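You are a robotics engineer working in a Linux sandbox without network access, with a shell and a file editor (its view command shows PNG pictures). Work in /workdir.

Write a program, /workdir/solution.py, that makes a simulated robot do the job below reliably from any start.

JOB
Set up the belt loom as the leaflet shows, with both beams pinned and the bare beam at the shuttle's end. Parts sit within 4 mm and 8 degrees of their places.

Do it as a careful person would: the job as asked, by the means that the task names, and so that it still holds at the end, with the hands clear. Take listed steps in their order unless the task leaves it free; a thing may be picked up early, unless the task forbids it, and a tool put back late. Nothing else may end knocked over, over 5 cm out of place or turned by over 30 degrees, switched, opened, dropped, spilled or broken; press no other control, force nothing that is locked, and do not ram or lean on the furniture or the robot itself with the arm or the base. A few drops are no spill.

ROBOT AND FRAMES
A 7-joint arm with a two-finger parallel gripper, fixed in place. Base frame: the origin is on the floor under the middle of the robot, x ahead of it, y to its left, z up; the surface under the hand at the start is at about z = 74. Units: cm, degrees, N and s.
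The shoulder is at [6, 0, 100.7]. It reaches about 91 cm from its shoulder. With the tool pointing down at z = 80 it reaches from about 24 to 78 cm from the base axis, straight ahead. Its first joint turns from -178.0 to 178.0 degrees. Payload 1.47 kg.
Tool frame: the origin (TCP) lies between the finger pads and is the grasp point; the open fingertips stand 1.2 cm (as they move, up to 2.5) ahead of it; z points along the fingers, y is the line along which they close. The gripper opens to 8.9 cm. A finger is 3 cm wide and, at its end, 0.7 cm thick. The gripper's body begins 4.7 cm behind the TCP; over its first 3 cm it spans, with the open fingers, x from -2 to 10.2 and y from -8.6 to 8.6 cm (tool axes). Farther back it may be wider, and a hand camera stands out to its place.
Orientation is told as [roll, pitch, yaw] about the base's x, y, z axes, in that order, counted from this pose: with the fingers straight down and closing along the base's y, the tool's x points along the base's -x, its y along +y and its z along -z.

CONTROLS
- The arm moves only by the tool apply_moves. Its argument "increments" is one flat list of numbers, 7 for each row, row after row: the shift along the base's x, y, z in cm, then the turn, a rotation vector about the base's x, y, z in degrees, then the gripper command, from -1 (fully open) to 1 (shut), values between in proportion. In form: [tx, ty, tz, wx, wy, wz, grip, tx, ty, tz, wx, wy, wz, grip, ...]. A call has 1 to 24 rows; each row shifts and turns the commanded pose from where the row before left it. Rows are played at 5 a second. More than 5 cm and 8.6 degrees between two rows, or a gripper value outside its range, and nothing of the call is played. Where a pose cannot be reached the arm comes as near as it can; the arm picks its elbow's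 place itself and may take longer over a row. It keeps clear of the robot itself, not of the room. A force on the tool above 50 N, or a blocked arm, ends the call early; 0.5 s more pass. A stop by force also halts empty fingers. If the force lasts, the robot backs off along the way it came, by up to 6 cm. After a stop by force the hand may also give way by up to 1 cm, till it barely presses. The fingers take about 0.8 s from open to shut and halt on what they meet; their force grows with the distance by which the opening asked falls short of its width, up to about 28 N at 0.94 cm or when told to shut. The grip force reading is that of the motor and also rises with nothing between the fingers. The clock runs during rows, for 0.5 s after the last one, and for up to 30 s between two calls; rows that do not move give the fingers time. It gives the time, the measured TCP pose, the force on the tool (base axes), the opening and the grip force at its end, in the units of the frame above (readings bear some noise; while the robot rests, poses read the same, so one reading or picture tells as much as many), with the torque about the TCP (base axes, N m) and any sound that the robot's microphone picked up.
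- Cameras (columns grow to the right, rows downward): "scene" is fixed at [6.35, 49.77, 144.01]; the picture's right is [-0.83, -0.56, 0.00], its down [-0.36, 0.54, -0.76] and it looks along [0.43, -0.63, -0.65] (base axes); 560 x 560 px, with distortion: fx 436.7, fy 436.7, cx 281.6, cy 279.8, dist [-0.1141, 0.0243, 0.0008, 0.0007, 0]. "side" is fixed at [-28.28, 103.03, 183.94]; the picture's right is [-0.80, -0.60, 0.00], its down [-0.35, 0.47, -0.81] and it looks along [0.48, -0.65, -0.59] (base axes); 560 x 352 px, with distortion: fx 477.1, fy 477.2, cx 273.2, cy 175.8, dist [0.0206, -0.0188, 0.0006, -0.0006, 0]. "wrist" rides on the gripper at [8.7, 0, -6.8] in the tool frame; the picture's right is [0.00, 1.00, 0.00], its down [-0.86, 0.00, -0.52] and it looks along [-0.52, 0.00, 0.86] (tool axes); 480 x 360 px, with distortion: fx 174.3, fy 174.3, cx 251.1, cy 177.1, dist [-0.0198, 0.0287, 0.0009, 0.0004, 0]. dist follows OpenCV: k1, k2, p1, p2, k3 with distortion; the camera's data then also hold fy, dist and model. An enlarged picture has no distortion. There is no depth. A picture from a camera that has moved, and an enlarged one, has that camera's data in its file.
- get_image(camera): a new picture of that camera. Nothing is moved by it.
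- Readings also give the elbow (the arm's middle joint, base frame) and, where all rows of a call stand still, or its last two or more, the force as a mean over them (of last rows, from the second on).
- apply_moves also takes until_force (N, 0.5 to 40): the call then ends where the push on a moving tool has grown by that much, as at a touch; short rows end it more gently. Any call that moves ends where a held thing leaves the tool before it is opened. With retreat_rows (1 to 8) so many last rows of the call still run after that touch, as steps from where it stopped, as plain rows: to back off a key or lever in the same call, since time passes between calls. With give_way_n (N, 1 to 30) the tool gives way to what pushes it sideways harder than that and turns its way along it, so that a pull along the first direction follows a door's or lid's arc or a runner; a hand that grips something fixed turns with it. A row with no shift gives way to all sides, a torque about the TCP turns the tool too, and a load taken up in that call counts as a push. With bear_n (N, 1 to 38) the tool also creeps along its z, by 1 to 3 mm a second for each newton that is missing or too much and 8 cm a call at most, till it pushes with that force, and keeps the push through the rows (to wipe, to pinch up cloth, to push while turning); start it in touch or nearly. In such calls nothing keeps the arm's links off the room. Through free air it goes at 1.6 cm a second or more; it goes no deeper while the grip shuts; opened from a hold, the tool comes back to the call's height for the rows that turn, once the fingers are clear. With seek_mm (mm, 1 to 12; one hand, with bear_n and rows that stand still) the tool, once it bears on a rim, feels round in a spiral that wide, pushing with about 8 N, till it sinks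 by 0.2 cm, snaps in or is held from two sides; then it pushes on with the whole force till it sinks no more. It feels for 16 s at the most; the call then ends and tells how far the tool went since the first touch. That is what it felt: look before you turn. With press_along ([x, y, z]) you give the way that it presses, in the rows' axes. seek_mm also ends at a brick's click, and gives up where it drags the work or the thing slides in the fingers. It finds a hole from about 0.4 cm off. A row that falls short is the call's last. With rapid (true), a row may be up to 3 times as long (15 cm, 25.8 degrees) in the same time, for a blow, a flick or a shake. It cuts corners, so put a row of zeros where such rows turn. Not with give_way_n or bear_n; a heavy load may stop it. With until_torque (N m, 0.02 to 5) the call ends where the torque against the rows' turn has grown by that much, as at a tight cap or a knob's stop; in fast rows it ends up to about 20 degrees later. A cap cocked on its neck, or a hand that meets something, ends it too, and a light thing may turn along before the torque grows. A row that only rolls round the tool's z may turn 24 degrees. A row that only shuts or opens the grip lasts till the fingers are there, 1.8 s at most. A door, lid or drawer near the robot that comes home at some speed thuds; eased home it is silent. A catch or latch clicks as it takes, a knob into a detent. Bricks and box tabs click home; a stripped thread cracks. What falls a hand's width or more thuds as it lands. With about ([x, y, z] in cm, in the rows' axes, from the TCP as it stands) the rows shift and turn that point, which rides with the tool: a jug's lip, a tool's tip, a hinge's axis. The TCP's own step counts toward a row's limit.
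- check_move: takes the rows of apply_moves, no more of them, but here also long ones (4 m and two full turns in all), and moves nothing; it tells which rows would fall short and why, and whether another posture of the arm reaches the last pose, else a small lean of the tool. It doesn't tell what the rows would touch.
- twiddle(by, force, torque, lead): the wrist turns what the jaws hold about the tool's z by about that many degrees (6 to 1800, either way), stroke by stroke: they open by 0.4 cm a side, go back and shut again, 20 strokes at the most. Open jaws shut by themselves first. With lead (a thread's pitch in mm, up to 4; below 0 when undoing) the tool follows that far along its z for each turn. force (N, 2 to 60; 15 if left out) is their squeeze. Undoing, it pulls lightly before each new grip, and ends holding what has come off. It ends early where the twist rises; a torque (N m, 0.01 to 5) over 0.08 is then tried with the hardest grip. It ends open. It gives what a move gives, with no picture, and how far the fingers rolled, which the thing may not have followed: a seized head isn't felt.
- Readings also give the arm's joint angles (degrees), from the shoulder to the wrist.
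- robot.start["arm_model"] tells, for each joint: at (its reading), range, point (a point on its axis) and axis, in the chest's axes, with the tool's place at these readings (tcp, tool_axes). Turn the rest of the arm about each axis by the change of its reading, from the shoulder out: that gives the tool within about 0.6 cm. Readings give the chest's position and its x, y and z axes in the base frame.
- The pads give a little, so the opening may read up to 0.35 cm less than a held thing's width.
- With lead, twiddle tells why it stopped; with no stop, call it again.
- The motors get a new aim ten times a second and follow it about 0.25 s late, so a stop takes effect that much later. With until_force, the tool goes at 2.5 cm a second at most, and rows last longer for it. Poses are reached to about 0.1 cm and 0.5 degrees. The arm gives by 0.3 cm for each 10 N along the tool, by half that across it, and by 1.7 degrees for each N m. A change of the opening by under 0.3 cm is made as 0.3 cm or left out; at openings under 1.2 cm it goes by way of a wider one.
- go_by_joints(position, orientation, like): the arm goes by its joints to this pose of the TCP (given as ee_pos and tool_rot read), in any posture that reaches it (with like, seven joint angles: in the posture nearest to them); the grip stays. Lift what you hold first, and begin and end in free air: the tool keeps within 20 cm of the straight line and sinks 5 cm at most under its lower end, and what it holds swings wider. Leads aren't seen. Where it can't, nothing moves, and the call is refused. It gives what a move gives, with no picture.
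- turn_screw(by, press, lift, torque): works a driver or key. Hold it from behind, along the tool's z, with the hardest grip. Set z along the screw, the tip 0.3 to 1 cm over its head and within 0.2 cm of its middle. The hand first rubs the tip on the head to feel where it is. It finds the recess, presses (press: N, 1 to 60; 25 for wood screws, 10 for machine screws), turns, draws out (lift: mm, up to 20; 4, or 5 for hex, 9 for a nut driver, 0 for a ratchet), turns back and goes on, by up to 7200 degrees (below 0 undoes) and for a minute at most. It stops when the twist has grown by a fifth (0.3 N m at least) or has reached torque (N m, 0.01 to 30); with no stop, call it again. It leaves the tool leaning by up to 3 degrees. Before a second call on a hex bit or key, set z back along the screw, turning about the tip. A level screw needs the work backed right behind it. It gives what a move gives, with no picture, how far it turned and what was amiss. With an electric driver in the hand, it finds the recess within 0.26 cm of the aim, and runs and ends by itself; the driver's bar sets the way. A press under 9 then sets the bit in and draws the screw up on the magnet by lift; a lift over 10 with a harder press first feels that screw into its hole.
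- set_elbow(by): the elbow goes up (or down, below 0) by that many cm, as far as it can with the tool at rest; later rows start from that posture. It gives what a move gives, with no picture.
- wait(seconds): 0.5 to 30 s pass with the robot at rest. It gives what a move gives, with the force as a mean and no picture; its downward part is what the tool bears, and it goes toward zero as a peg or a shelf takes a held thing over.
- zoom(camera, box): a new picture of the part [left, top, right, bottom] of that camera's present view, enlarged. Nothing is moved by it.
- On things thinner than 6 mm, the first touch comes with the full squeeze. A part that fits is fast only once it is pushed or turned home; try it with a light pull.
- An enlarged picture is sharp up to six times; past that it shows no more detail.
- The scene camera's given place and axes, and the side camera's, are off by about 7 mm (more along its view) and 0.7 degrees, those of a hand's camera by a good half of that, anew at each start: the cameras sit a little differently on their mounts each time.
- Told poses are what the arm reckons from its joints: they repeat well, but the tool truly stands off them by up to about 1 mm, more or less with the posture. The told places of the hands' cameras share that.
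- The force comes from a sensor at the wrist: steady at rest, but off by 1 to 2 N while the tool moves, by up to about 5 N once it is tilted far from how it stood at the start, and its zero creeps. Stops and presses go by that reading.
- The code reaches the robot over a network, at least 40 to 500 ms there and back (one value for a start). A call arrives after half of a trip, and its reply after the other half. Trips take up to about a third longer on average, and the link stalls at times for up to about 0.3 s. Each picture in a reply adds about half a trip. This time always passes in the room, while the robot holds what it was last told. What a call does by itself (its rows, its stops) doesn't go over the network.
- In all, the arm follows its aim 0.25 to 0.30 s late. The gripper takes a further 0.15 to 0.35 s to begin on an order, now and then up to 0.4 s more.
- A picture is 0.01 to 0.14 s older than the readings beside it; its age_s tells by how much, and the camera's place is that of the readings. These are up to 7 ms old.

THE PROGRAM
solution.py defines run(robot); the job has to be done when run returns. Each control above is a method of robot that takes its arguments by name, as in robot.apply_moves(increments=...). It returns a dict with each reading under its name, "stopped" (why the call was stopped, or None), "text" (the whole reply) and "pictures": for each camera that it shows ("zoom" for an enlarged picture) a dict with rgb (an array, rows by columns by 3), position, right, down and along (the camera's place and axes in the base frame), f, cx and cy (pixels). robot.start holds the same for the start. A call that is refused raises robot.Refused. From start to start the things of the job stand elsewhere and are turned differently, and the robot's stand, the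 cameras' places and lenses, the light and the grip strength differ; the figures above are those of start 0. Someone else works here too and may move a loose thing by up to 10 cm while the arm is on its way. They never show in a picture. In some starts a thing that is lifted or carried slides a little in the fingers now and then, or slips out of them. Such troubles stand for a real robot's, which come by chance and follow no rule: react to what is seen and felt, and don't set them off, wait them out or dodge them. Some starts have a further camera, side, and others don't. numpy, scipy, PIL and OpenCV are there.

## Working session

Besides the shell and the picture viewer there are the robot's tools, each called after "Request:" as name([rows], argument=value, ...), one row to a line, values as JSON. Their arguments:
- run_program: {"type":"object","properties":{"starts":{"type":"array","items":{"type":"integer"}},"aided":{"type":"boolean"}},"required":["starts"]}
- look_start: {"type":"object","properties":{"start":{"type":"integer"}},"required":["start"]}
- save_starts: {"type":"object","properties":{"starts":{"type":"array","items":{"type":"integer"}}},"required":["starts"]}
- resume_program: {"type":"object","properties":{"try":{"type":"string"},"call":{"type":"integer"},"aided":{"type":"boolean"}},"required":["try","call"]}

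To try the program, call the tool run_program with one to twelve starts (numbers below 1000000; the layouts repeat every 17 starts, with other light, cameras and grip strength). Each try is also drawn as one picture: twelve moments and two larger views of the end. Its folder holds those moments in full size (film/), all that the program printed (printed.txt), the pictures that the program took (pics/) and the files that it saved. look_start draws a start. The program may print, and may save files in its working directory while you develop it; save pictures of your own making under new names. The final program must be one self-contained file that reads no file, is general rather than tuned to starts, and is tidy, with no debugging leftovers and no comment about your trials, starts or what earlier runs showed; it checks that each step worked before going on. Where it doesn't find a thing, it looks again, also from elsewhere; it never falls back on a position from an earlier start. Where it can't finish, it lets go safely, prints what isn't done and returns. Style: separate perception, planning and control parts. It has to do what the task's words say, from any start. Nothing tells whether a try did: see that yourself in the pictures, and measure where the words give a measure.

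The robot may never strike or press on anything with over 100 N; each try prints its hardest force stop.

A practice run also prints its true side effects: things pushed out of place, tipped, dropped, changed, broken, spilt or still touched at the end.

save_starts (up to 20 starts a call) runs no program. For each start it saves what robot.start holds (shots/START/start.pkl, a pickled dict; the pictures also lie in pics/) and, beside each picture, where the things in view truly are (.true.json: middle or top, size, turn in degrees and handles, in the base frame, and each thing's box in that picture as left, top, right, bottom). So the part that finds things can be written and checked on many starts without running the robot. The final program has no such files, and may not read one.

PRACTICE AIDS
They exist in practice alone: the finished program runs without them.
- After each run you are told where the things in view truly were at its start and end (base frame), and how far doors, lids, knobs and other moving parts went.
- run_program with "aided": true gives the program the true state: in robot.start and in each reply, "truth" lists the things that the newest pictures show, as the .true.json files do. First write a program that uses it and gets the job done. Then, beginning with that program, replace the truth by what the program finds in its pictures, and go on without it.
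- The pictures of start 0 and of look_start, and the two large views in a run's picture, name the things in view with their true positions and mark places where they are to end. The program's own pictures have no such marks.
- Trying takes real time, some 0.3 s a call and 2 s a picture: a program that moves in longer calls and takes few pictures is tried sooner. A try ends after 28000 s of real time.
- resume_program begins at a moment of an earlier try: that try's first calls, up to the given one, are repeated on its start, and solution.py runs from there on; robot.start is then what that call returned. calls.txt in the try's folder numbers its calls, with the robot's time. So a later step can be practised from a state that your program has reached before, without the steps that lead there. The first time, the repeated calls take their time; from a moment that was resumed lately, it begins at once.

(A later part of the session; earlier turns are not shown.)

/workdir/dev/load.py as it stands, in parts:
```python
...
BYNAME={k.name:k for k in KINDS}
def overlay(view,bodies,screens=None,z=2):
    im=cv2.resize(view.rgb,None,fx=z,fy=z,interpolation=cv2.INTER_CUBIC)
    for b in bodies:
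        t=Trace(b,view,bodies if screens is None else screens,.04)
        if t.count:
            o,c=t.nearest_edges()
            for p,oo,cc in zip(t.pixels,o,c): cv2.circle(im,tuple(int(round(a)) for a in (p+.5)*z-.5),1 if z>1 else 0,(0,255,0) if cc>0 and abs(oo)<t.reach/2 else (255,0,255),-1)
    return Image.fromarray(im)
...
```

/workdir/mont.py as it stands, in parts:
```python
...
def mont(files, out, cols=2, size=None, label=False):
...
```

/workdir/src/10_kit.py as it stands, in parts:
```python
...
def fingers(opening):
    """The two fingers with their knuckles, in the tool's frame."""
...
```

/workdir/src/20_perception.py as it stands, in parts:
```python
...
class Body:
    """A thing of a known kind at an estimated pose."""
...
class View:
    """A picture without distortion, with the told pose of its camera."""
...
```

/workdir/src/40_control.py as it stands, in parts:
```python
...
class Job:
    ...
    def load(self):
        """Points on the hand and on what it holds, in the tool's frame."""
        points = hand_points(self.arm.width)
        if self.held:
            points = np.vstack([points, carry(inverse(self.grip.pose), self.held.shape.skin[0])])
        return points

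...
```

```bash
cd /workdir && sed -n 117,322p runs/007_start0/log.txt | grep -v " guess \| spot " | cut -c1-170
```

```text
52 ==== plan shuttle 0.35 [40.27 10.51 77.25|-179.9 -0.1 167.1] [42.78 -11.92 79.22|180.0 -0.0 83.6] 2.00 2.00 True
60 inspect shuttle [40.20 10.46 75.21|0.2 0.0 -102.9] (-0.07 -0.05 0.01 0.04 -0.33 -0.05) 0.83
60 show 2 inspect
61 inspect shuttle [40.19 10.46 75.22|0.2 0.1 -103.0] (-0.01 0.00 0.01 0.11 0.05 -0.02) 0.76
61 show 3 inspect
64 settle 0 (-0.01 0.01 -0.01 0.00 0.17 -0.04)
65 at pick (0.03 0.02 0.06 0.00 0.17 -0.04) (-0.30 0.10 0.20) (17.80 2.70 -0.80 152.30 0.30 25.00 -150.30)
67 shut 2.80 (-0.20 0.20 0.30)
73 base (-0.01 0.02 0.03 -0.05 -0.09 0.02) 0.70
73 held 0.10 (0.02 -0.02 0.01 0.39 0.09 0.24) 0.44
73 held 0.40 (0.02 -0.02 0.01 0.39 0.10 0.24) 0.44
73 held 0.80 (0.02 -0.02 0.01 0.40 0.09 0.24) 0.44
73 show 4 sight
73 sight (-0.02 0.07 2.51 -0.21 0.52 -0.09) (-0.10 0.50 -0.70)
75 base (-0.01 0.02 -0.01 -0.01 -0.01 0.01) 0.71
75 held 0.10 (0.03 -0.00 0.02 0.01 -0.23 -0.07) 0.43
75 held 0.40 (0.05 -0.03 -0.23 0.21 -3.53 0.46) 0.32
75 held 0.80 (0.45 0.03 0.23 -0.45 4.44 -0.61) 0.25
75 show 5 sight
75 sight (0.05 -0.03 1.13 -0.07 0.13 -0.13) (0.00 -0.50 0.00)
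80 settle 5 (-0.01 0.02 0.00 -0.07 0.13 -0.03)
82 entered (0.01 0.01 0.09 -0.07 0.13 -0.13) (-0.20 0.00 -0.30)
83 lowered (0.02 0.01 0.11 -0.07 0.13 -0.13) (-0.10 0.10 -0.20) (-0.02 -0.01 -0.01)
86 base (0.05 -0.01 0.01 0.06 0.09 0.01) 0.67
86 inspect shuttle [42.85 -11.72 77.32|0.9 -0.1 173.7] (0.04 0.17 0.12 -0.90 0.17 -0.01) 0.64
86 show 6 inspect
86 check [5.48 -0.18 1.98|0.9 -0.1 -0.0]
86 ==== plan short post 0.00 [43.90 20.30 79.99|179.9 0.1 -113.5] [62.22 -9.22 81.04|-180.0 -0.0 -96.3] 2.00 2.00 True
95 inspect short post [43.84 20.29 77.87|0.8 -0.0 -23.3] (-0.05 -0.01 0.07 0.66 -0.38 0.26) 0.48
95 show 7 inspect
96 inspect short post [43.84 20.25 77.89|0.9 0.1 -23.2] (-0.00 -0.04 0.02 0.15 0.02 0.08) 0.48
96 show 8 inspect
100 settle 0 (0.04 0.05 0.03 -0.20 -0.09 0.07)
101 at pick (-0.01 -0.03 -0.02 0.18 0.29 0.08) (-0.30 0.40 0.10) (24.20 8.70 3.60 137.70 0.80 33.10 140.20)
103 shut 2.48 (-0.50 0.30 0.00)
109 base (-0.06 -0.01 -0.03 0.06 0.01 0.02) 0.80
109 held 0.10 (-0.04 -0.00 0.12 0.43 0.14 0.18) 0.50
109 held 0.40 (-0.32 -0.03 0.31 -0.41 9.90 0.10) 0.29
109 held 0.80 (-0.82 0.00 0.72 0.17 25.89 0.57) 0.22
109 show 9 sight
109 sight (-0.02 0.11 3.56 -0.05 -0.43 -0.07) (0.00 0.20 0.30)
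111 base (0.01 -0.03 -0.01 0.01 -0.02 0.00) 0.78
111 held 0.10 (0.04 0.00 -0.00 -0.05 0.20 -0.02) 0.41
111 held 0.40 (0.04 -0.01 0.00 0.14 0.23 -0.13) 0.41
111 held 0.80 (-0.44 -0.04 0.16 0.54 27.08 2.74) 0.23
111 show 10 sight
111 sight (0.02 -0.05 2.03 -0.24 -0.24 -0.06) (0.20 0.00 -0.50)
114 settle 2 (-0.00 -0.02 0.01 -0.25 -0.34 -0.06)
116 stopped stopped in row 6: the force on the tool changed by as much as was asked; the commanded pose now lies on the row's line, as far along as the tool got (0.20 0.3
116 lowered (-0.01 -0.02 1.31 0.19 0.02 -0.05) (0.20 0.30 -0.40) (-0.05 0.04 0.00)
116 base (0.01 0.02 0.03 0.00 0.01 -0.02) 0.73
116 held 0.10 (-0.03 -0.04 -0.05 -0.06 0.29 -0.02) 0.40
116 held 0.40 (0.33 -0.07 0.05 1.18 10.13 0.98) 0.24
116 held 0.80 (-0.68 -0.03 0.36 -0.40 29.53 -0.15) 0.14
116 show 11 sight
116 sight (0.02 0.00 1.33 -0.08 0.10 -0.02) (0.20 0.30 -0.40)
117 base (-0.00 -0.02 -0.01 -0.01 -0.02 0.01) 0.79
117 held 0.10 (0.02 -0.01 -0.00 0.06 -0.22 0.24) 0.39
117 held 0.40 (-0.20 -0.03 0.13 0.87 10.92 2.63) 0.25
117 held 0.80 (-0.50 0.01 0.18 -0.21 26.90 0.53) 0.22
117 show 12 sight
117 sight (0.02 0.03 2.11 0.13 -0.06 -0.26) (-0.10 0.30 -0.30)
119 settle 1 (-0.01 0.02 0.06 -0.56 0.11 0.24)
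121 entered (-0.01 0.00 1.14 0.13 -0.06 0.24) (0.10 0.10 0.10)
123 lowered (0.00 0.00 -0.04 0.14 0.04 -0.26) (0.20 0.00 -0.40) (0.01 0.03 -0.01)
126 base (0.04 0.03 0.03 -0.01 -0.08 0.05) 0.78
126 inspect short post [62.18 -9.31 78.98|0.4 -0.1 -6.3] (-0.03 -0.09 0.09 0.33 0.02 0.01) 0.45
126 show 13 inspect
126 check [-13.48 -4.70 3.59|0.3 0.1 -180.0]
126 ==== plan short post 0.00 [69.96 -2.74 79.99|179.9 -0.1 -140.6] [61.16 -18.77 81.08|-179.9 0.1 -96.3] 2.00 2.00 True
131 inspect short post [69.86 -2.75 77.94|0.9 0.1 -49.6] (-0.09 -0.01 0.16 0.67 -0.68 0.96) 0.52
131 show 14 inspect
132 inspect short post [69.83 -2.76 77.96|1.0 0.1 -49.7] (-0.03 -0.01 0.01 0.09 -0.12 -0.01) 0.51
132 show 15 inspect
136 settle 0 (0.04 -0.02 -0.03 -0.02 -0.01 0.16)
137 at pick (-0.05 0.05 -0.02 0.06 0.06 -0.44) (-0.30 -0.10 0.10) (-2.30 42.70 -0.50 83.40 1.40 53.30 136.50)
139 shut 2.48 (-0.20 0.10 0.00)
147 base (-0.07 -0.03 0.00 0.02 0.13 -0.04) 0.61
147 held 0.10 (-0.12 0.01 0.19 0.40 0.08 0.17) 0.52
147 held 0.40 (0.26 0.03 0.26 -0.21 9.98 0.02) 0.32
147 held 0.80 (0.86 0.01 0.17 -0.16 -27.21 -0.17) 0.14
147 show 16 sight
147 sight (0.21 0.19 3.58 -0.22 -0.60 0.05) (-0.30 0.20 -0.30)
149 base (0.02 0.03 0.03 -0.00 0.03 -0.04) 0.54
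149 held 0.10 (0.02 -0.04 -0.03 0.08 0.17 0.18) 0.46
149 held 0.40 (0.02 -0.04 -0.03 0.08 0.17 0.18) 0.46
149 held 0.80 (0.61 -0.08 -0.76 0.19 -38.23 0.22) 0.15
149 show 17 sight
149 sight (-0.01 -0.11 2.00 0.04 -0.33 -0.09) (0.10 0.20 -0.20)
155 settle 5 (0.01 0.01 -0.01 -0.22 -0.01 0.32)
157 entered (0.04 0.07 1.16 0.07 -0.04 0.12) (0.10 0.40 0.10)
158 lowered (0.01 0.01 -0.04 0.27 -0.06 0.12) (1.00 1.40 0.30) (0.10 0.05 -0.02)
161 base (-0.01 -0.01 -0.05 -0.02 0.00 -0.03) 0.64
161 inspect short post [61.06 -18.91 79.00|0.1 -0.1 -6.5] (-0.05 -0.11 0.17 0.02 -0.18 -0.10) 0.44
161 show 18 inspect
161 check [-13.46 4.91 3.67|0.0 -0.2 179.9]
161 ==== plan short post 0.00 [69.07 25.53 80.00|179.9 0.1 161.5] [35.35 -6.26 81.05|179.9 0.1 -96.4] 2.00 2.00 True
170 inspect short post [68.98 25.53 77.94|-0.9 -0.3 71.8] (-0.10 -0.01 0.14 -0.12 -0.84 0.31) 0.61
170 show 19 inspect
171 inspect short post [68.96 25.52 77.94|-1.1 -0.1 71.7] (-0.02 -0.01 0.00 -0.23 -0.13 -0.12) 0.56
171 show 20 inspect
175 settle 0 (0.02 0.05 -0.01 0.01 0.34 0.18)
176 at pick (0.05 -0.01 0.07 -0.09 -0.26 -0.32) (0.00 0.00 0.00) (21.30 51.50 1.50 68.00 -2.40 59.40 -137.90)
178 shut 2.48 (0.10 0.20 -0.10)
188 base (-0.02 -0.01 -0.03 0.00 0.02 0.07) 0.72
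188 held 0.10 (-0.12 0.05 0.17 0.20 0.84 0.07) 0.42
188 held 0.40 (-0.31 0.03 0.28 -0.55 13.64 0.58) 0.20
188 held 0.80 (-0.74 0.06 0.46 0.06 26.42 -2.00) 0.21
188 show 21 sight
188 sight (0.03 0.20 3.47 -0.71 -0.19 -0.35) (0.00 -0.20 -0.40)
189 base (0.03 -0.05 0.01 -0.02 -0.01 -0.08) 0.72
189 held 0.10 (0.03 -0.07 0.03 0.18 0.15 0.08) 0.35
189 held 0.40 (-0.41 -0.02 0.35 -1.21 11.01 -1.62) 0.20
189 held 0.80 (-0.47 -0.03 0.21 -0.47 27.50 -1.67) 0.20
189 SETBACK the short post cannot be made out between the fingers
217 found short post [35.38 -6.25 78.83|0.0 -0.2 173.3] 0.65
217 show 22 survey
217 ==== plan short post 0.00 [62.69 26.92 79.99|179.9 0.1 -6.0] [34.28 -15.85 81.02|-179.9 -0.0 83.6] 2.00 2.00 True
227 inspect short post [62.73 26.89 78.02|0.9 0.1 82.8] (0.04 -0.03 0.23 0.11 0.76 -1.17) 0.57
227 show 23 inspect
228 inspect short post [62.73 26.87 78.07|1.1 0.2 82.9] (0.00 -0.02 0.05 -0.12 0.19 0.10) 0.60
228 show 24 inspect
233 settle 1 (0.06 -0.02 0.02 0.02 0.11 0.27)
234 at pick (-0.02 -0.05 -0.03 0.02 0.11 0.17) (-0.20 0.10 0.00) (25.00 41.80 0.30 84.50 0.30 54.90 31.80)
236 shut 2.48 (0.00 0.00 0.30)
245 base (0.04 0.05 0.03 -0.04 -0.11 -0.00) 0.71
245 held 0.10 (-0.11 -0.01 0.36 0.28 1.16 0.13) 0.63
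245 held 0.40 (0.02 -0.01 0.35 0.31 4.54 0.08) 0.53
245 held 0.80 (-0.52 0.04 0.43 -0.52 25.67 -1.36) 0.30
245 show 25 sight
245 sight (-0.11 -0.20 3.20 1.25 -0.10 0.17) (0.00 -0.50 -0.30)
246 base (-0.03 -0.00 -0.01 -0.03 0.03 0.06) 0.69
246 held 0.10 (-0.01 -0.02 -0.03 -0.03 -0.34 -0.02) 0.61
246 held 0.40 (-0.03 -0.02 -0.02 -0.02 -0.01 -0.03) 0.61
246 show 26 sight
246 sight (-0.01 0.04 2.16 -0.13 0.20 -0.37) (0.20 0.00 -0.10)
247 settle 0 (-0.01 0.02 -0.02 0.13 -0.23 0.14)
250 stopped stopped in row 6: the force on the tool changed by as much as was asked; the commanded pose now lies on the row's line, as far along as the tool got (0.20 -0.
250 lowered (0.09 -0.01 1.27 -0.24 0.11 0.13) (0.20 -0.40 0.30) (-0.01 0.01 -0.02)
250 base (0.01 -0.00 -0.01 0.01 -0.00 0.02) 0.67
250 held 0.10 (-0.00 -0.00 -0.02 0.08 0.14 0.06) 0.61
250 held 0.40 (-0.00 -0.00 -0.02 0.08 0.15 0.07) 0.61
250 show 27 sight
250 sight (0.07 -0.01 1.30 -0.10 0.17 0.04) (0.20 -0.40 0.30)
251 base (0.01 0.00 0.02 -0.00 -0.02 -0.02) 0.70
251 held 0.10 (-0.00 0.03 0.00 0.04 -0.03 -0.04) 0.61
251 held 0.40 (-0.00 0.03 0.00 0.04 -0.04 -0.05) 0.61
251 show 28 sight
251 sight (0.04 -0.01 2.16 0.23 -0.20 0.11) (-0.30 0.10 -0.50)
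254 settle 2 (0.02 -0.02 0.10 -0.45 -0.03 0.10)
256 entered (-0.01 -0.07 1.07 0.04 -0.08 0.00) (-0.60 -1.40 0.50)
257 lowered (0.00 -0.02 0.09 -0.07 -0.17 0.01) (-0.10 -2.30 0.80) (-0.19 0.01 -0.04)
260 base (0.01 -0.01 0.00 0.01 0.04 -0.00) 0.71
260 inspect short post [34.30 -15.68 79.08|0.7 0.3 174.2] (-0.01 0.14 0.25 -0.71 -0.20 0.51) 0.63
260 show 29 inspect
260 check [13.53 4.66 3.75|0.7 0.3 0.5]
260 ==== plan tall post 0.00 [61.30 10.05 85.13|179.9 0.1 -88.5] [51.27 -8.05 85.04|180.0 -0.0 -6.3] 2.00 2.00 True
```

```bash
cd /workdir && cat > dev/dbg.py <<'E'
# helpers to read dbg pickles
exec(open('/workdir/dev/load.py').read())
class FakeCam:
    def __init__(s,c): s.pose,s.paint=c
def mkbody(n,p): return Body(BYNAME[n] if isinstance(n,str) else fingers(n),p)
def rd(run,n):
    f=glob.glob('/workdir/runs/%s/dbg/%03d_*.pkl'%(run,n))[0]; d=pickle.load(open(f,'rb')); cam=FakeCam(d['cam']); vs=[]
    for png,fo,mid,pose in d['views']:
        vs.append(View(cam,dict(rgb=cv2.imdecode(png,1),f=fo,cx=mid[0],cy=mid[1],position=pose[:3,3],right=pose[:3,0],down=pose[:3,1],along=pose[:3,2])))
    return vs,[mkbody(*b) for b in d['bodies']],[mkbody(*b) for b in d['screens']],d['tool']
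E
cat > dev/v.py <<'E'
# python3 dev/v.py RUN n[:view] ... -> /tmp/a.png  (RAW=1 no overlay)
exec(open('/workdir/dev/dbg.py').read())
ims=[]
for a in sys.argv[2:]:
    n,_,k=a.partition(':'); vs,bs,sc,tool=rd(sys.argv[1],int(n))
    for v in ([vs[int(k)]] if k else vs):
        if os.environ.get('RAW'): ims.append(overlay(v,[]))
        if os.environ.get('RAW')!='1': ims.append(overlay(v,bs,bs+sc))
c=int(os.environ.get('C',2)); w=1600//c
mont(ims,'/tmp/a.png',c,(w,w*3//4))
E
cat mont.py; RAW=2 python3 dev/v.py 007_start0 8 10:0
```

```text
import sys
from PIL import Image, ImageDraw
def mont(files, out, cols=2, size=None, label=False):
    ims=[Image.open(f).convert('RGB') if isinstance(f,str) else f for f in files]
    if size: ims=[i.resize((size,int(size*i.height/i.width)),Image.LANCZOS) for i in ims]
    w=max(i.width for i in ims); h=max(i.height for i in ims)
    rows=(len(ims)+cols-1)//cols
    M=Image.new('RGB',(w*cols,h*rows))
    for k,i in enumerate(ims):
        if label and isinstance(files[k],str):
            ImageDraw.Draw(i).text((3,3),files[k][-32:],fill=(255,255,0))
        M.paste(i,((k%cols)*w,(k//cols)*h))
    M.save(out)
if __name__=='__main__':
    out=sys.argv[1]; cols=int(sys.argv[2]); size=int(sys.argv[3]) or None
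    mont(sys.argv[4:],out,cols,size,True)Traceback (most recent call last):
  File "/workdir/dev/v.py", line 10, in <module>
    mont(ims,'/tmp/a.png',c,(w,w*3//4))
    ~~~~^^^^^^^^^^^^^^^^^^^^^^^^^^^^^^^
  File "/workdir/mont.py", line 5, in mont
    if size: ims=[i.resize((size,int(size*i.height/i.width)),Image.LANCZOS) for i in ims]
                                     ~~~~~~~~~~~~~^~~~~~~~
TypeError: unsupported operand type(s) for /: 'tuple' and 'int'
```

View /tmp/a.png

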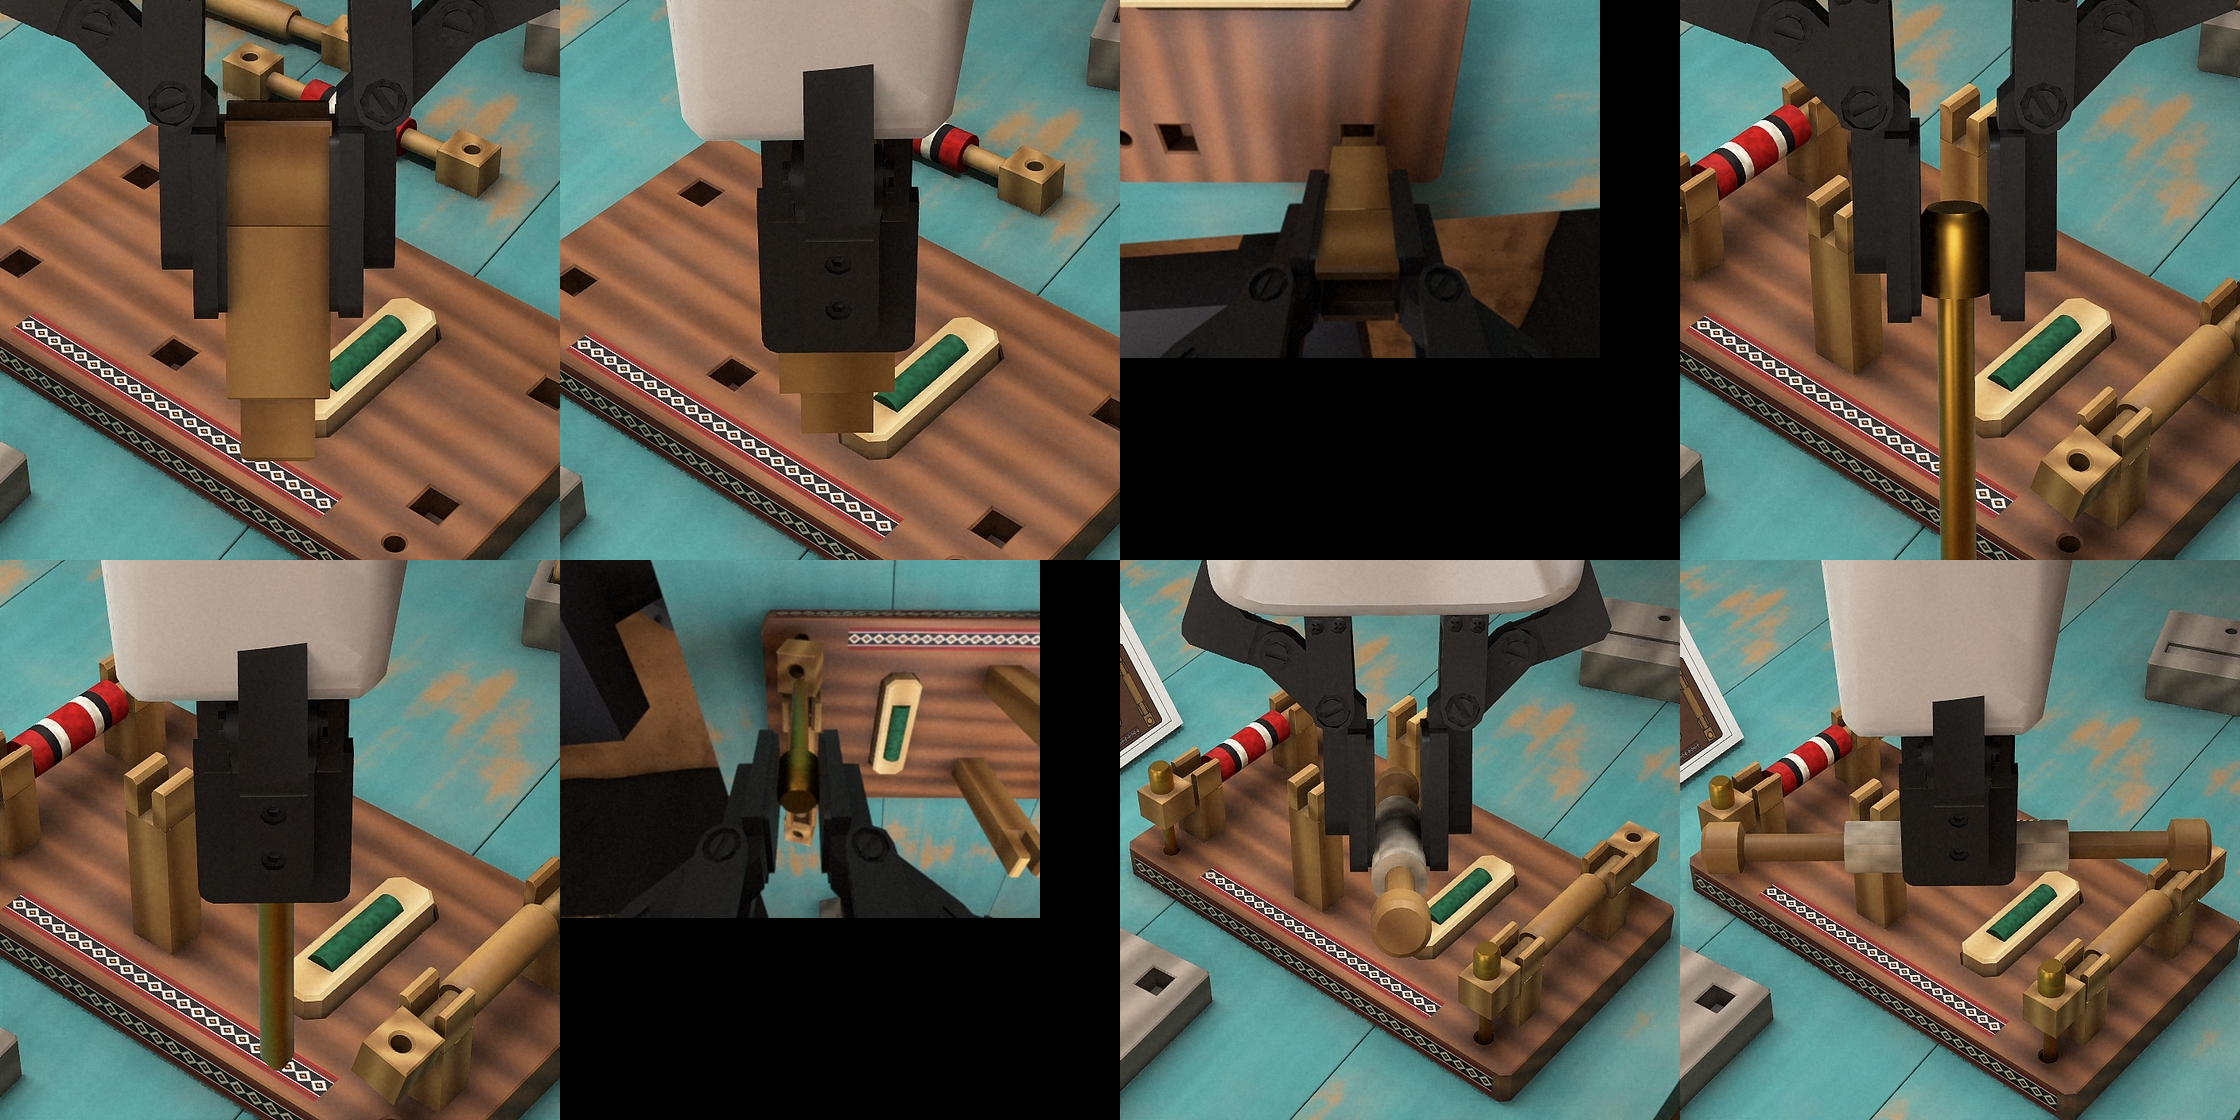

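```bash
cd /workdir && sed -i 's/c,(w,w\*3\/\/4))/c,w)/; s/w=1600/w=1500/' dev/v.py && rm /tmp/a.png; RAW=2 python3 dev/v.py 007_start0 8 10:0
```

```text
(no output)
```

View /tmp/a.png

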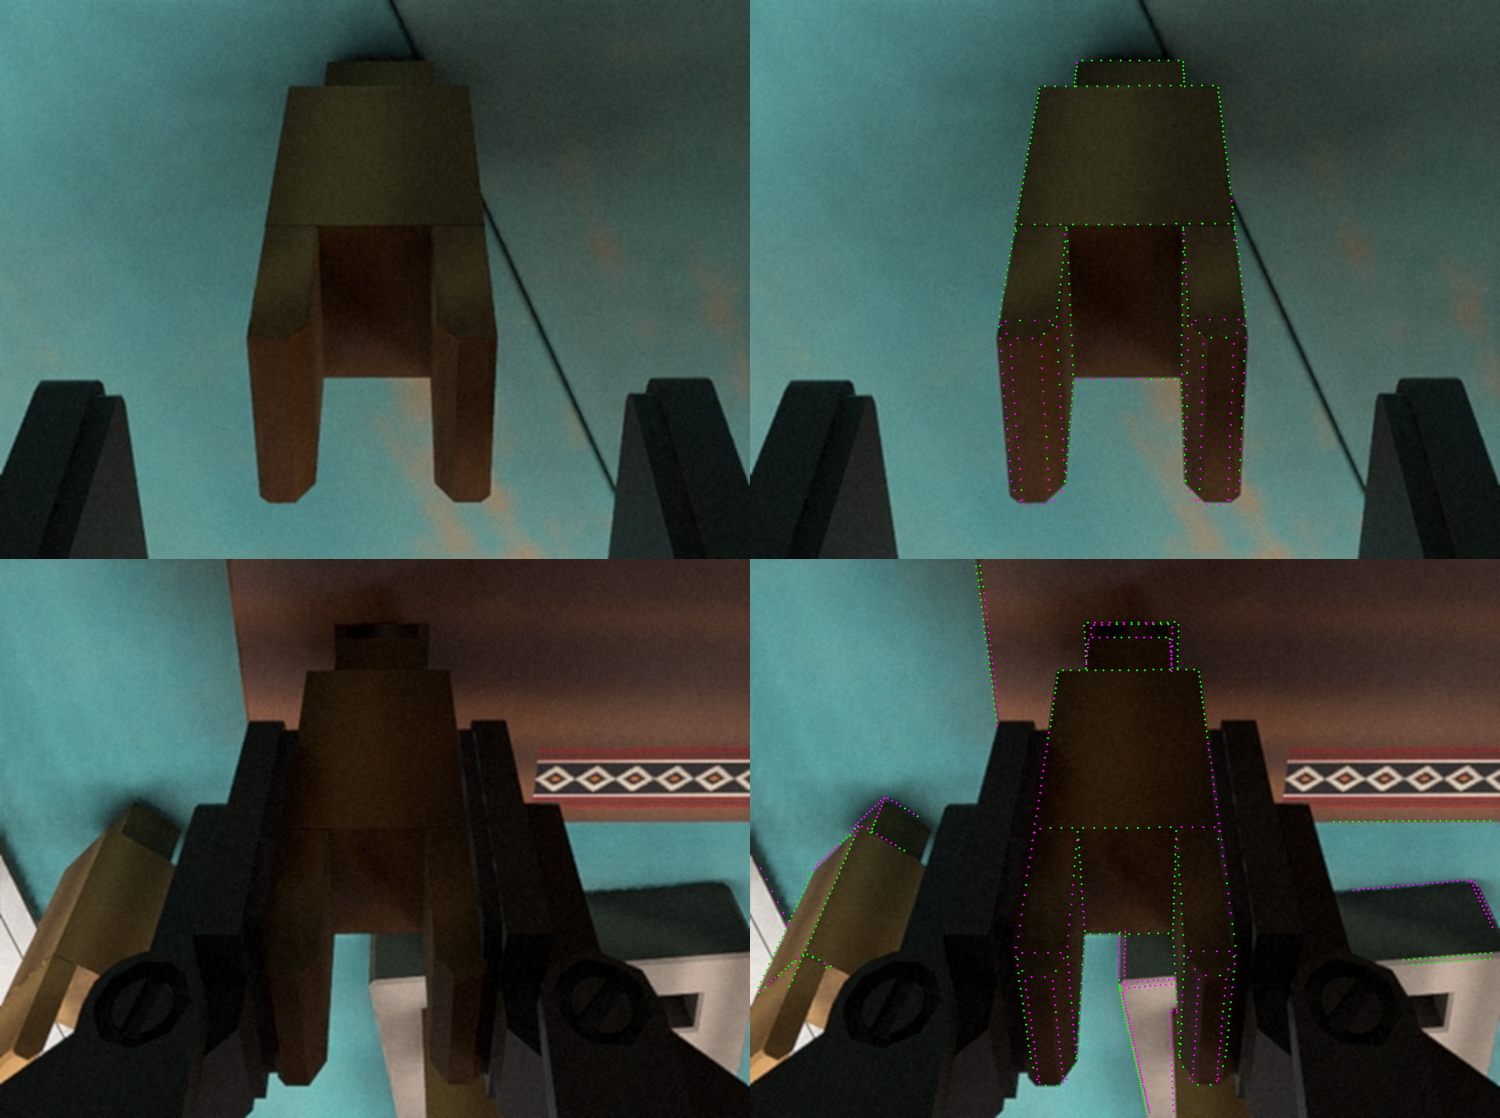

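```bash
cd /workdir && sed -n 322,545p runs/007_start0/log.txt | grep -v " guess \| spot \|held 0.[48]\| base \|stopped" | cut -c1-150; grep calibrate runs/007_start*/log.txt;  python3 dev/v.py 007_start0 24 25:0 29:0 15
```

```text
260 ==== plan tall post 0.00 [61.30 10.05 85.13|179.9 0.1 -88.5] [51.27 -8.05 85.04|180.0 -0.0 -6.3] 2.00 2.00 True
268 inspect tall post [61.30 10.02 80.94|-0.0 -0.2 -89.8] (0.01 -0.05 0.01 -0.31 -0.10 -1.35) 0.54
268 show 30 inspect
270 inspect tall post [61.25 9.86 80.84|-0.2 -2.3 -89.7] (-0.04 -0.16 -0.10 -2.15 0.18 0.17) 0.63
270 show 31 inspect
274 settle 1 (-0.06 -0.00 0.02 0.03 -0.42 0.07)
276 at pick (0.01 -0.07 -0.08 -0.27 -0.03 0.06) (-0.10 0.10 -0.20) (13.00 25.30 -2.20 103.20 -2.00 52.30 101.90)
278 shut 2.21 (-0.30 -0.10 -0.20)
285 held 0.10 (-0.07 0.01 -0.02 0.10 0.58 -0.29) 0.46
285 show 32 sight
285 sight (-0.21 0.08 3.53 0.02 1.47 0.77) (0.00 0.20 -0.30)
287 held 0.10 (-0.01 -0.04 -0.01 0.01 0.16 0.04) 0.54
287 show 33 sight
287 sight (-0.06 -0.03 2.05 0.07 0.10 -0.10) (0.20 0.30 -0.30)
290 settle 2 (-0.03 0.01 0.03 0.06 0.00 0.00)
291 entered (-0.01 0.01 1.25 -0.04 0.02 -0.10) (0.00 -0.60 1.50)
293 lowered (-0.06 0.01 -0.07 -0.05 -0.08 0.50) (0.00 -0.10 0.30) (0.00 0.03 -0.01)
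296 inspect tall post [51.22 -8.01 80.87|-0.1 -0.4 -6.4] (-0.02 0.02 0.08 -0.09 -0.35 -0.06) 0.59
296 show 34 inspect
296 check [-2.48 -4.82 5.58|-0.1 -0.4 179.9]
296 ==== plan tall post 0.00 [61.38 4.09 85.10|179.8 -0.1 1.8] [50.17 -17.57 84.99|-180.0 -0.0 -96.4] 2.00 2.00 True
301 inspect tall post [61.39 4.02 80.99|-0.6 -0.0 -90.2] (0.00 -0.05 0.09 0.22 0.67 -2.08) 0.51
301 show 35 inspect
303 inspect tall post [61.44 3.98 81.02|-0.7 -0.0 -89.7] (0.05 -0.04 0.03 -0.04 0.10 0.54) 0.53
303 show 36 inspect
306 settle 0 (0.06 -0.02 0.06 0.24 0.04 -0.09)
307 at pick (-0.02 0.04 -0.08 -0.36 0.03 0.22) (0.20 0.10 0.20) (4.60 24.10 -0.40 104.70 -0.20 52.00 3.90)
309 shut 2.48 (0.00 0.30 -0.10)
316 held 0.10 (-0.05 0.03 0.17 -0.17 -0.05 -0.21) 0.34
316 SETBACK the tall post cannot be made out between the fingers
341 found shuttle [42.83 -11.90 77.17|-0.1 -0.1 173.5] 0.48
341 found tall post [50.18 -17.55 80.84|-0.0 0.2 173.8] 0.66
341 show 37 survey
341 ==== plan red warp beam 0.39 [54.90 -31.48 76.85|179.9 -8.0 -2.7] [61.68 -13.77 82.65|180.0 -8.0 -96.3] 2.00 2.00 True
353 inspect red warp beam [55.09 -31.51 75.22|-0.0 -0.1 87.3] (-0.04 -0.01 0.00 0.17 -0.01 0.00) 0.76
353 show 38 inspect
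356 inspect red warp beam [55.12 -31.51 75.23|-0.1 -0.3 87.3] (0.03 -0.00 0.01 0.17 -0.07 0.00) 0.75
356 show 39 inspect
359 settle 1 (0.02 -0.05 -0.08 0.03 -0.24 0.17)
360 at pick (0.00 -0.04 0.04 0.03 -0.24 0.17) (-0.10 0.40 0.00) (-34.40 32.90 0.70 108.60 8.00 31.80 -37.90)
362 shut 2.27 (0.00 0.00 0.10)
370 held 0.10 (0.02 -0.04 0.03 -0.22 -0.30 0.12) 0.60
370 show 40 sight
370 sight (0.02 -0.07 4.73 0.42 0.23 -0.08) (-0.20 0.80 -0.40)
371 held 0.10 (-0.03 0.03 -0.02 0.13 0.12 0.08) 0.58
371 show 41 sight
371 sight (0.04 0.05 3.38 0.06 -0.16 -0.09) (-0.20 0.20 -0.50)
372 settle 0 (0.00 0.01 -0.02 0.07 -0.06 -0.10)
374 entered (-0.02 0.03 2.27 -0.18 0.37 0.34) (0.00 0.20 -0.30)
377 lowered (-0.01 0.03 -0.05 0.07 -0.06 -0.20) (0.20 0.10 -0.20) (0.01 0.02 -0.02)
380 inspect red warp beam [61.68 -13.95 81.05|0.2 0.6 -6.5] (-0.00 0.04 -0.01 0.25 0.60 -0.16) 0.72
380 show 42 inspect
380 check [-13.49 -0.03 5.69|0.2 0.6 179.8]
380 ==== plan bare beam 0.40 [66.75 -37.62 76.89|-179.9 8.2 -179.8] [34.87 -10.76 82.71|-180.0 8.0 83.6] 2.00 2.00 True
386 inspect bare beam [66.91 -37.63 75.20|0.0 -0.1 -90.0] (-0.08 -0.01 -0.05 0.06 0.15 -0.21) 0.68
386 show 43 inspect
387 inspect bare beam [66.91 -37.65 75.24|0.1 -0.0 -90.0] (0.00 -0.02 0.04 0.03 -0.03 0.02) 0.72
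387 show 44 inspect
390 settle 0 (-0.01 -0.03 -0.03 -0.26 -0.13 0.22)
391 at pick (-0.05 0.04 0.03 0.23 0.17 -0.31) (0.00 0.30 -0.10) (-31.60 58.30 -2.30 62.90 8.00 52.40 143.00)
393 shut 2.08 (0.00 0.20 0.10)
403 held 0.10 (0.05 -0.01 -0.03 0.15 -0.15 0.03) 0.73
403 show 45 sight
403 sight (0.09 0.04 4.88 -0.11 0.29 -0.01) (0.60 -0.20 -0.50)
405 held 0.10 (-0.03 0.00 0.00 -0.14 -0.04 0.06) 0.76
405 show 46 sight
405 sight (-0.07 -0.00 3.27 0.21 -0.19 0.00) (0.40 0.20 -0.30)
406 settle 0 (-0.01 -0.01 0.06 -0.16 0.15 -0.04)
408 entered (-0.02 -0.01 2.30 -0.16 0.15 -0.04) (0.30 -0.30 -0.20)
410 lowered (0.01 -0.02 0.04 0.10 -0.28 -0.08) (0.10 -0.20 0.10) (-0.02 0.05 -0.03)
413 inspect bare beam [34.71 -11.05 80.87|0.9 3.6 174.3] (-0.11 -0.05 -0.12 -1.30 -3.45 0.64) 0.60
413 show 47 inspect
413 check [13.60 0.06 5.58|0.9 3.6 0.7]
413 ==== plan pin 0.00 [40.78 -52.08 84.04|-180.0 -0.2 -74.7] [62.51 -6.24 84.79|-180.0 -0.0 -96.4] 2.00 2.00 True
420 inspect pin [40.73 -52.06 78.94|0.0 0.3 -74.4] (-0.05 0.04 0.01 0.53 0.12 0.29) 0.60
420 show 48 inspect
421 inspect pin [40.73 -52.07 78.95|-0.0 0.6 -72.9] (-0.00 -0.01 0.01 0.26 0.14 1.50) 0.68
421 show 49 inspect
423 settle 0 (0.04 0.05 0.08 -0.01 0.03 0.24)
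425 at pick (-0.04 -0.03 -0.00 -0.01 0.03 -0.26) (0.20 0.00 0.00) (-54.30 38.10 -2.80 84.20 2.20 58.30 18.50)
426 shut 1.60 (0.20 0.00 0.10)
433 held 0.10 (0.04 -0.00 0.04 0.25 0.38 -0.13) 0.41
433 beam (0.01 -0.04 0.02 0.20 1.40 0.16) [-13.51 -0.00 5.71|0.2 2.0 180.0] 0.76
433 show 50 sight
433 sight (0.06 -0.17 8.82 -0.49 0.00 -0.22) (0.30 0.50 -0.60)
435 held 0.10 (-0.03 -0.02 -0.01 0.16 0.13 -0.11) 0.37
435 beam (-0.01 -0.03 0.02 -0.11 -0.93 -0.10) [-13.50 0.03 5.74|0.2 1.1 179.9] 0.75
435 show 51 sight
435 sight (-0.06 0.05 7.25 -0.37 -0.39 -0.24) (0.20 0.00 -0.60)
441 settle 7 (0.05 0.03 -0.00 0.09 0.06 0.27)
443 entered (-0.01 -0.02 6.36 0.09 0.06 -0.23) (0.00 -0.20 -0.30)
449 lowered (0.05 -0.05 0.40 0.09 0.06 0.27) (0.20 0.00 -0.40) (0.00 0.03 -0.01)
452 inspect pin [62.49 -6.18 79.71|0.0 0.6 -96.3] (-0.01 -0.01 0.05 0.54 -0.10 -0.04) 0.63
452 show 52 inspect
452 check [-13.49 -7.79 4.45|0.0 0.6 90.0]
452 ==== plan pin 0.00 [46.53 -50.51 84.02|-180.0 -0.2 -89.4] [35.66 -3.25 84.78|180.0 0.0 -51.2] 2.00 2.00 True
456 inspect pin [46.53 -50.47 78.93|-0.0 0.2 -74.5] (-0.00 0.06 0.02 0.46 0.11 -0.09) 0.57
456 show 53 inspect
457 inspect pin [46.52 -50.48 78.93|0.1 0.5 -75.2] (-0.01 -0.01 -0.01 0.31 -0.03 -0.69) 0.70
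457 show 54 inspect
460 settle 0 (-0.02 -0.00 0.05 -0.24 -0.13 -0.21)
461 at pick (-0.02 0.01 0.02 0.26 0.06 -0.11) (0.20 -0.10 -0.20) (-49.70 42.80 -2.40 76.20 2.30 61.70 37.80)
463 shut 1.57 (0.10 -0.10 -0.30)
470 held 0.10 (0.03 -0.02 -0.03 0.18 0.23 -0.04) 0.48
470 beam (0.02 0.05 0.06 -0.63 -7.63 -0.33) [13.59 0.01 5.64|0.8 11.2 0.3] 0.73
470 show 55 sight
470 sight (0.36 -0.15 8.86 -0.42 -0.32 0.47) (0.00 0.10 -0.10)
472 held 0.10 (-0.02 -0.02 0.01 0.07 0.26 -0.06) 0.50
472 beam (-0.29 0.03 0.05 0.13 -0.10 -0.02) [13.88 0.02 5.70|0.6 11.3 0.3] 0.75
472 show 56 sight
472 sight (-0.04 0.06 7.33 -0.18 -0.08 0.07) (0.20 -0.20 -0.30)
476 settle 4 (0.00 -0.03 -0.05 -0.10 -0.02 0.07)
478 entered (-0.01 -0.01 6.34 -0.18 -0.08 -0.03) (0.30 -0.40 -0.10)
483 lowered (-0.02 0.08 0.36 0.17 0.45 -0.43) (-1.90 -0.80 -1.00) (-0.07 0.19 -0.01)
486 inspect pin [35.56 -3.33 79.74|0.8 -0.4 -36.5] (-0.08 -0.06 -0.00 0.39 -0.84 -0.08) 0.71
486 show 57 inspect
486 check [13.58 -7.73 4.40|0.8 -0.4 149.9]
486 ==== plan bare beam 1.46 [34.05 -11.17 82.64|168.6 -7.2 85.3] [34.80 -10.79 82.68|180.0 -8.0 -96.4] 2.00 2.00 True
493 inspect bare beam [34.79 -11.10 80.97|3.1 -79.0 169.4] (0.40 -0.10 -0.07 10.86 89.62 -1.97) 0.61
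493 show 58 inspect
493 SETBACK the bare beam lies otherwise than it seemed
runs/007_start0/log.txt:21 calibrate [0.22 0.23 0.18|-0.1 -0.3 0.1] [48.27 -12.53 75.30|0.0 -0.0 173.7] 0.79
runs/007_start0/log.txt:52 calibrate [0.14 0.27 0.26|-0.1 -0.3 0.3] [48.24 -12.53 75.31|-0.0 0.0 173.6] 0.74
runs/007_start26/log.txt:23 calibrate [-0.15 -0.10 0.74|-0.4 0.3 0.0] [45.44 -10.55 75.30|-0.0 -0.0 159.6] 0.84
runs/007_start26/log.txt:53 calibrate [-0.21 -0.05 0.76|-0.3 0.3 0.1] [45.42 -10.57 75.30|-0.0 0.0 159.6] 0.76
```

View /tmp/a.png

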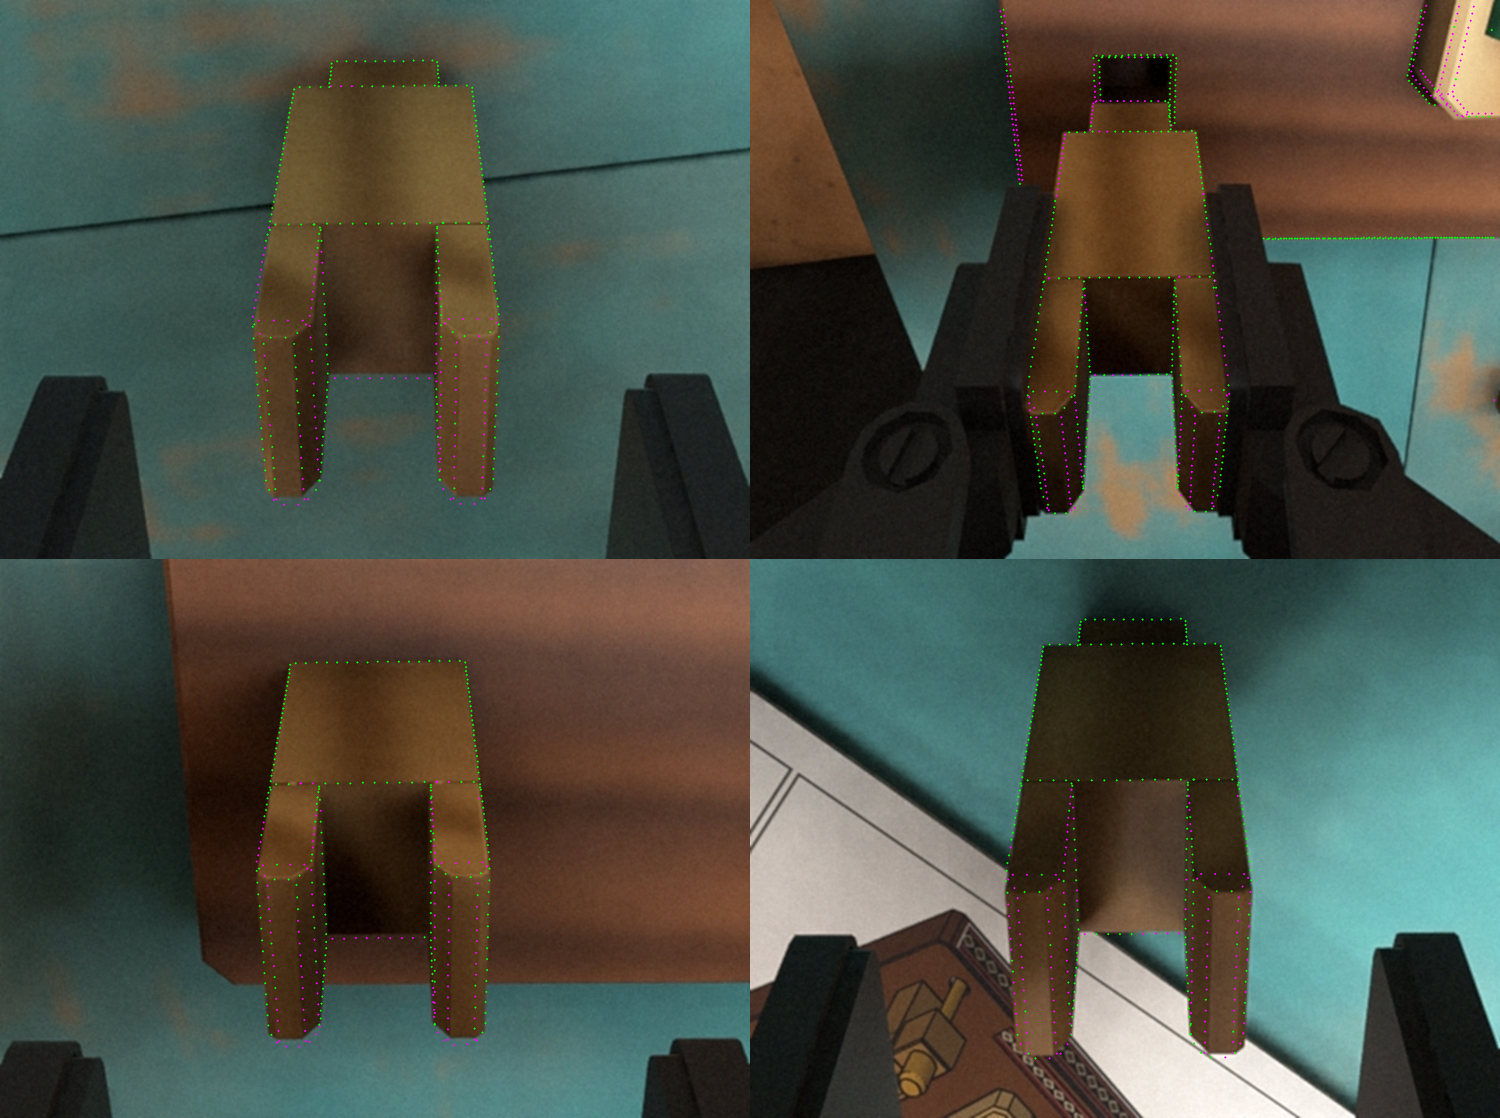

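```bash
cd /workdir && sed -n '138,189p;301,470p' runs/007_start26/log.txt | grep  "lowered\|entered\|plan\|SETB\|held 0.1\|inspect .*post" | cut -c1-150
```

```text
89 ==== plan short post 0.00 [67.35 12.29 80.01|180.0 -0.0 -124.5] [59.78 -10.75 81.00|-180.0 0.1 -20.4] 2.00 2.00 True
99 inspect short post [67.36 12.29 77.83|-0.1 0.8 -124.5] (0.01 0.01 0.01 0.72 -0.45 -0.07) 0.59
100 inspect short post [67.35 12.27 77.92|-0.1 1.1 -124.3] (-0.00 -0.03 0.09 0.24 -0.17 0.20) 0.54
116 held 0.10 (0.02 0.03 0.08 0.53 0.36 0.68) 0.69
118 held 0.10 (-0.10 -0.08 0.05 -0.55 -0.28 -0.65) 0.65
127 lowered (-0.04 -0.07 1.46 0.07 0.05 -0.05) (-0.40 0.40 0.60) (-0.04 0.04 0.01)
127 held 0.10 (0.01 0.04 -0.03 0.13 -0.02 0.07) 0.63
129 held 0.10 (0.02 0.04 0.02 0.03 -0.05 0.04) 0.74
137 entered (-0.04 -0.04 1.11 -0.03 0.04 -0.08) (0.00 0.50 -0.20)
138 lowered (0.01 0.02 0.11 -0.03 0.04 -0.08) (-0.70 0.10 1.10) (-0.04 0.02 0.00)
142 inspect short post [59.72 -10.78 78.81|-0.1 0.8 -19.8] (-0.00 0.01 0.01 0.16 0.75 0.63) 0.67
142 ==== plan short post 0.00 [48.77 35.15 80.01|-180.0 0.1 -60.7] [56.38 -19.79 80.99|180.0 0.0 -110.4] 2.00 2.00 True
249 ==== plan short post 15.06 [50.55 38.99 77.18|-179.8 -43.3 -0.1] [30.41 -12.19 81.70|180.0 45.1 -110.3] 2.00 2.00 True
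259 inspect short post [53.47 38.94 75.18|88.3 0.5 -90.2] (0.07 -0.06 -0.01 0.39 0.05 -0.15) 0.78
260 inspect short post [53.44 38.97 75.12|88.1 0.2 -90.1] (-0.03 0.04 -0.05 -0.35 0.24 0.04) 0.79
277 held 0.10 (0.02 0.02 0.07 -0.24 0.79 -0.42) 0.51
279 held 0.10 (0.01 -0.00 -0.01 0.16 0.59 0.08) 0.49
288 lowered (-0.05 0.02 1.32 0.34 -0.27 -0.07) (0.60 0.80 -0.20) (-0.03 0.08 0.06)
288 held 0.10 (-0.03 -0.03 0.02 0.15 0.88 0.12) 0.41
290 held 0.10 (0.02 0.00 -0.03 -0.09 -0.68 -0.00) 0.41
294 lowered (-0.01 0.01 1.34 0.33 -0.01 -0.03) (0.90 0.50 -0.60) (0.01 0.04 0.07)
294 held 0.10 (0.03 0.00 0.01 0.11 0.55 0.08) 0.30
294 SETBACK the short post cannot be made out between the fingers
320 ==== plan short post 0.00 [31.08 -10.38 82.40|-179.7 0.1 -20.3] [31.09 -10.43 81.04|-180.0 0.0 -20.3] 2.00 2.00 True
330 inspect short post [31.08 -10.44 80.29|180.0 0.5 159.7] (-0.00 -0.07 0.09 168.52 -62.37 0.54) 0.42
330 SETBACK the short post lies otherwise than it seemed
355 ==== plan tall post 0.00 [58.10 17.19 85.12|-179.9 0.1 97.3] [49.43 -6.98 85.04|-180.0 0.0 -20.3] 2.00 2.00 True
365 inspect tall post [58.11 17.20 80.93|0.1 -0.1 -82.4] (0.02 0.01 0.01 0.01 -0.16 0.38) 0.62
366 inspect tall post [58.10 17.21 80.92|0.0 -0.6 -82.3] (-0.01 0.01 -0.01 -0.52 -0.04 0.04) 0.66
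381 held 0.10 (-0.09 0.01 0.09 0.63 0.98 0.63) 0.58
383 held 0.10 (0.08 -0.03 -0.07 0.02 0.33 0.22) 0.60
392 entered (0.04 0.02 1.20 0.00 -0.21 -0.06) (-0.50 -0.70 -0.90)
394 lowered (0.04 -0.01 0.29 0.04 0.20 -0.16) (0.20 -0.50 0.30) (0.09 -0.09 0.01)
394 held 0.10 (-0.01 -0.02 0.00 -0.02 -0.06 0.24) 0.57
396 held 0.10 (-0.03 0.03 0.02 -0.22 0.47 -0.02) 0.63
406 entered (0.02 0.01 1.22 0.01 0.21 -0.37) (-0.20 0.10 -0.60)
407 lowered (0.06 -0.04 0.21 0.23 0.23 0.13) (-1.00 0.50 3.90) (0.14 0.05 0.03)
407 held 0.10 (0.02 0.00 -0.05 0.09 -0.24 0.40) 0.57
409 held 0.10 (0.04 0.02 0.01 -0.02 0.08 -0.33) 0.63
419 entered (-0.01 0.02 1.11 0.11 -0.29 -0.10) (0.50 -0.80 -0.60)
420 lowered (0.05 -0.00 0.28 -0.01 -0.03 -0.10) (1.20 -1.00 3.30) (0.01 -0.15 0.01)
420 held 0.10 (-0.12 -0.01 0.20 -0.13 0.41 0.05) 0.62
422 held 0.10 (0.12 -0.01 -0.19 0.16 0.42 -0.26) 0.61
429 entered (-0.02 0.05 1.22 -0.07 -0.27 0.08) (0.70 -0.70 -0.40)
431 lowered (0.04 -0.06 0.24 0.25 0.04 0.07) (0.70 -0.60 0.20) (0.03 -0.11 0.01)
431 held 0.10 (-0.16 -0.02 0.20 -0.27 1.13 0.18) 0.57
433 held 0.10 (0.21 0.02 -0.18 -0.19 -0.26 -0.36) 0.63
441 entered (0.04 0.00 1.13 -0.16 0.08 0.12) (-0.60 0.10 -0.90)
443 lowered (0.01 -0.05 0.01 0.24 -0.28 0.09) (-0.80 -0.30 -0.10) (0.01 -0.07 0.02)
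446 inspect tall post [49.47 -6.97 81.00|0.0 0.2 159.9] (0.06 -0.02 0.21 -0.07 -0.19 0.21) 0.63
446 ==== plan tall post 0.00 [58.91 11.20 85.04|179.9 0.4 -81.7] [46.08 -15.95 84.99|180.0 -0.0 -20.4] 2.00 2.00 True
452 inspect tall post [58.84 11.22 80.91|0.0 0.1 -82.6] (-0.06 -0.02 0.07 -0.26 -0.18 -0.91) 0.60
```

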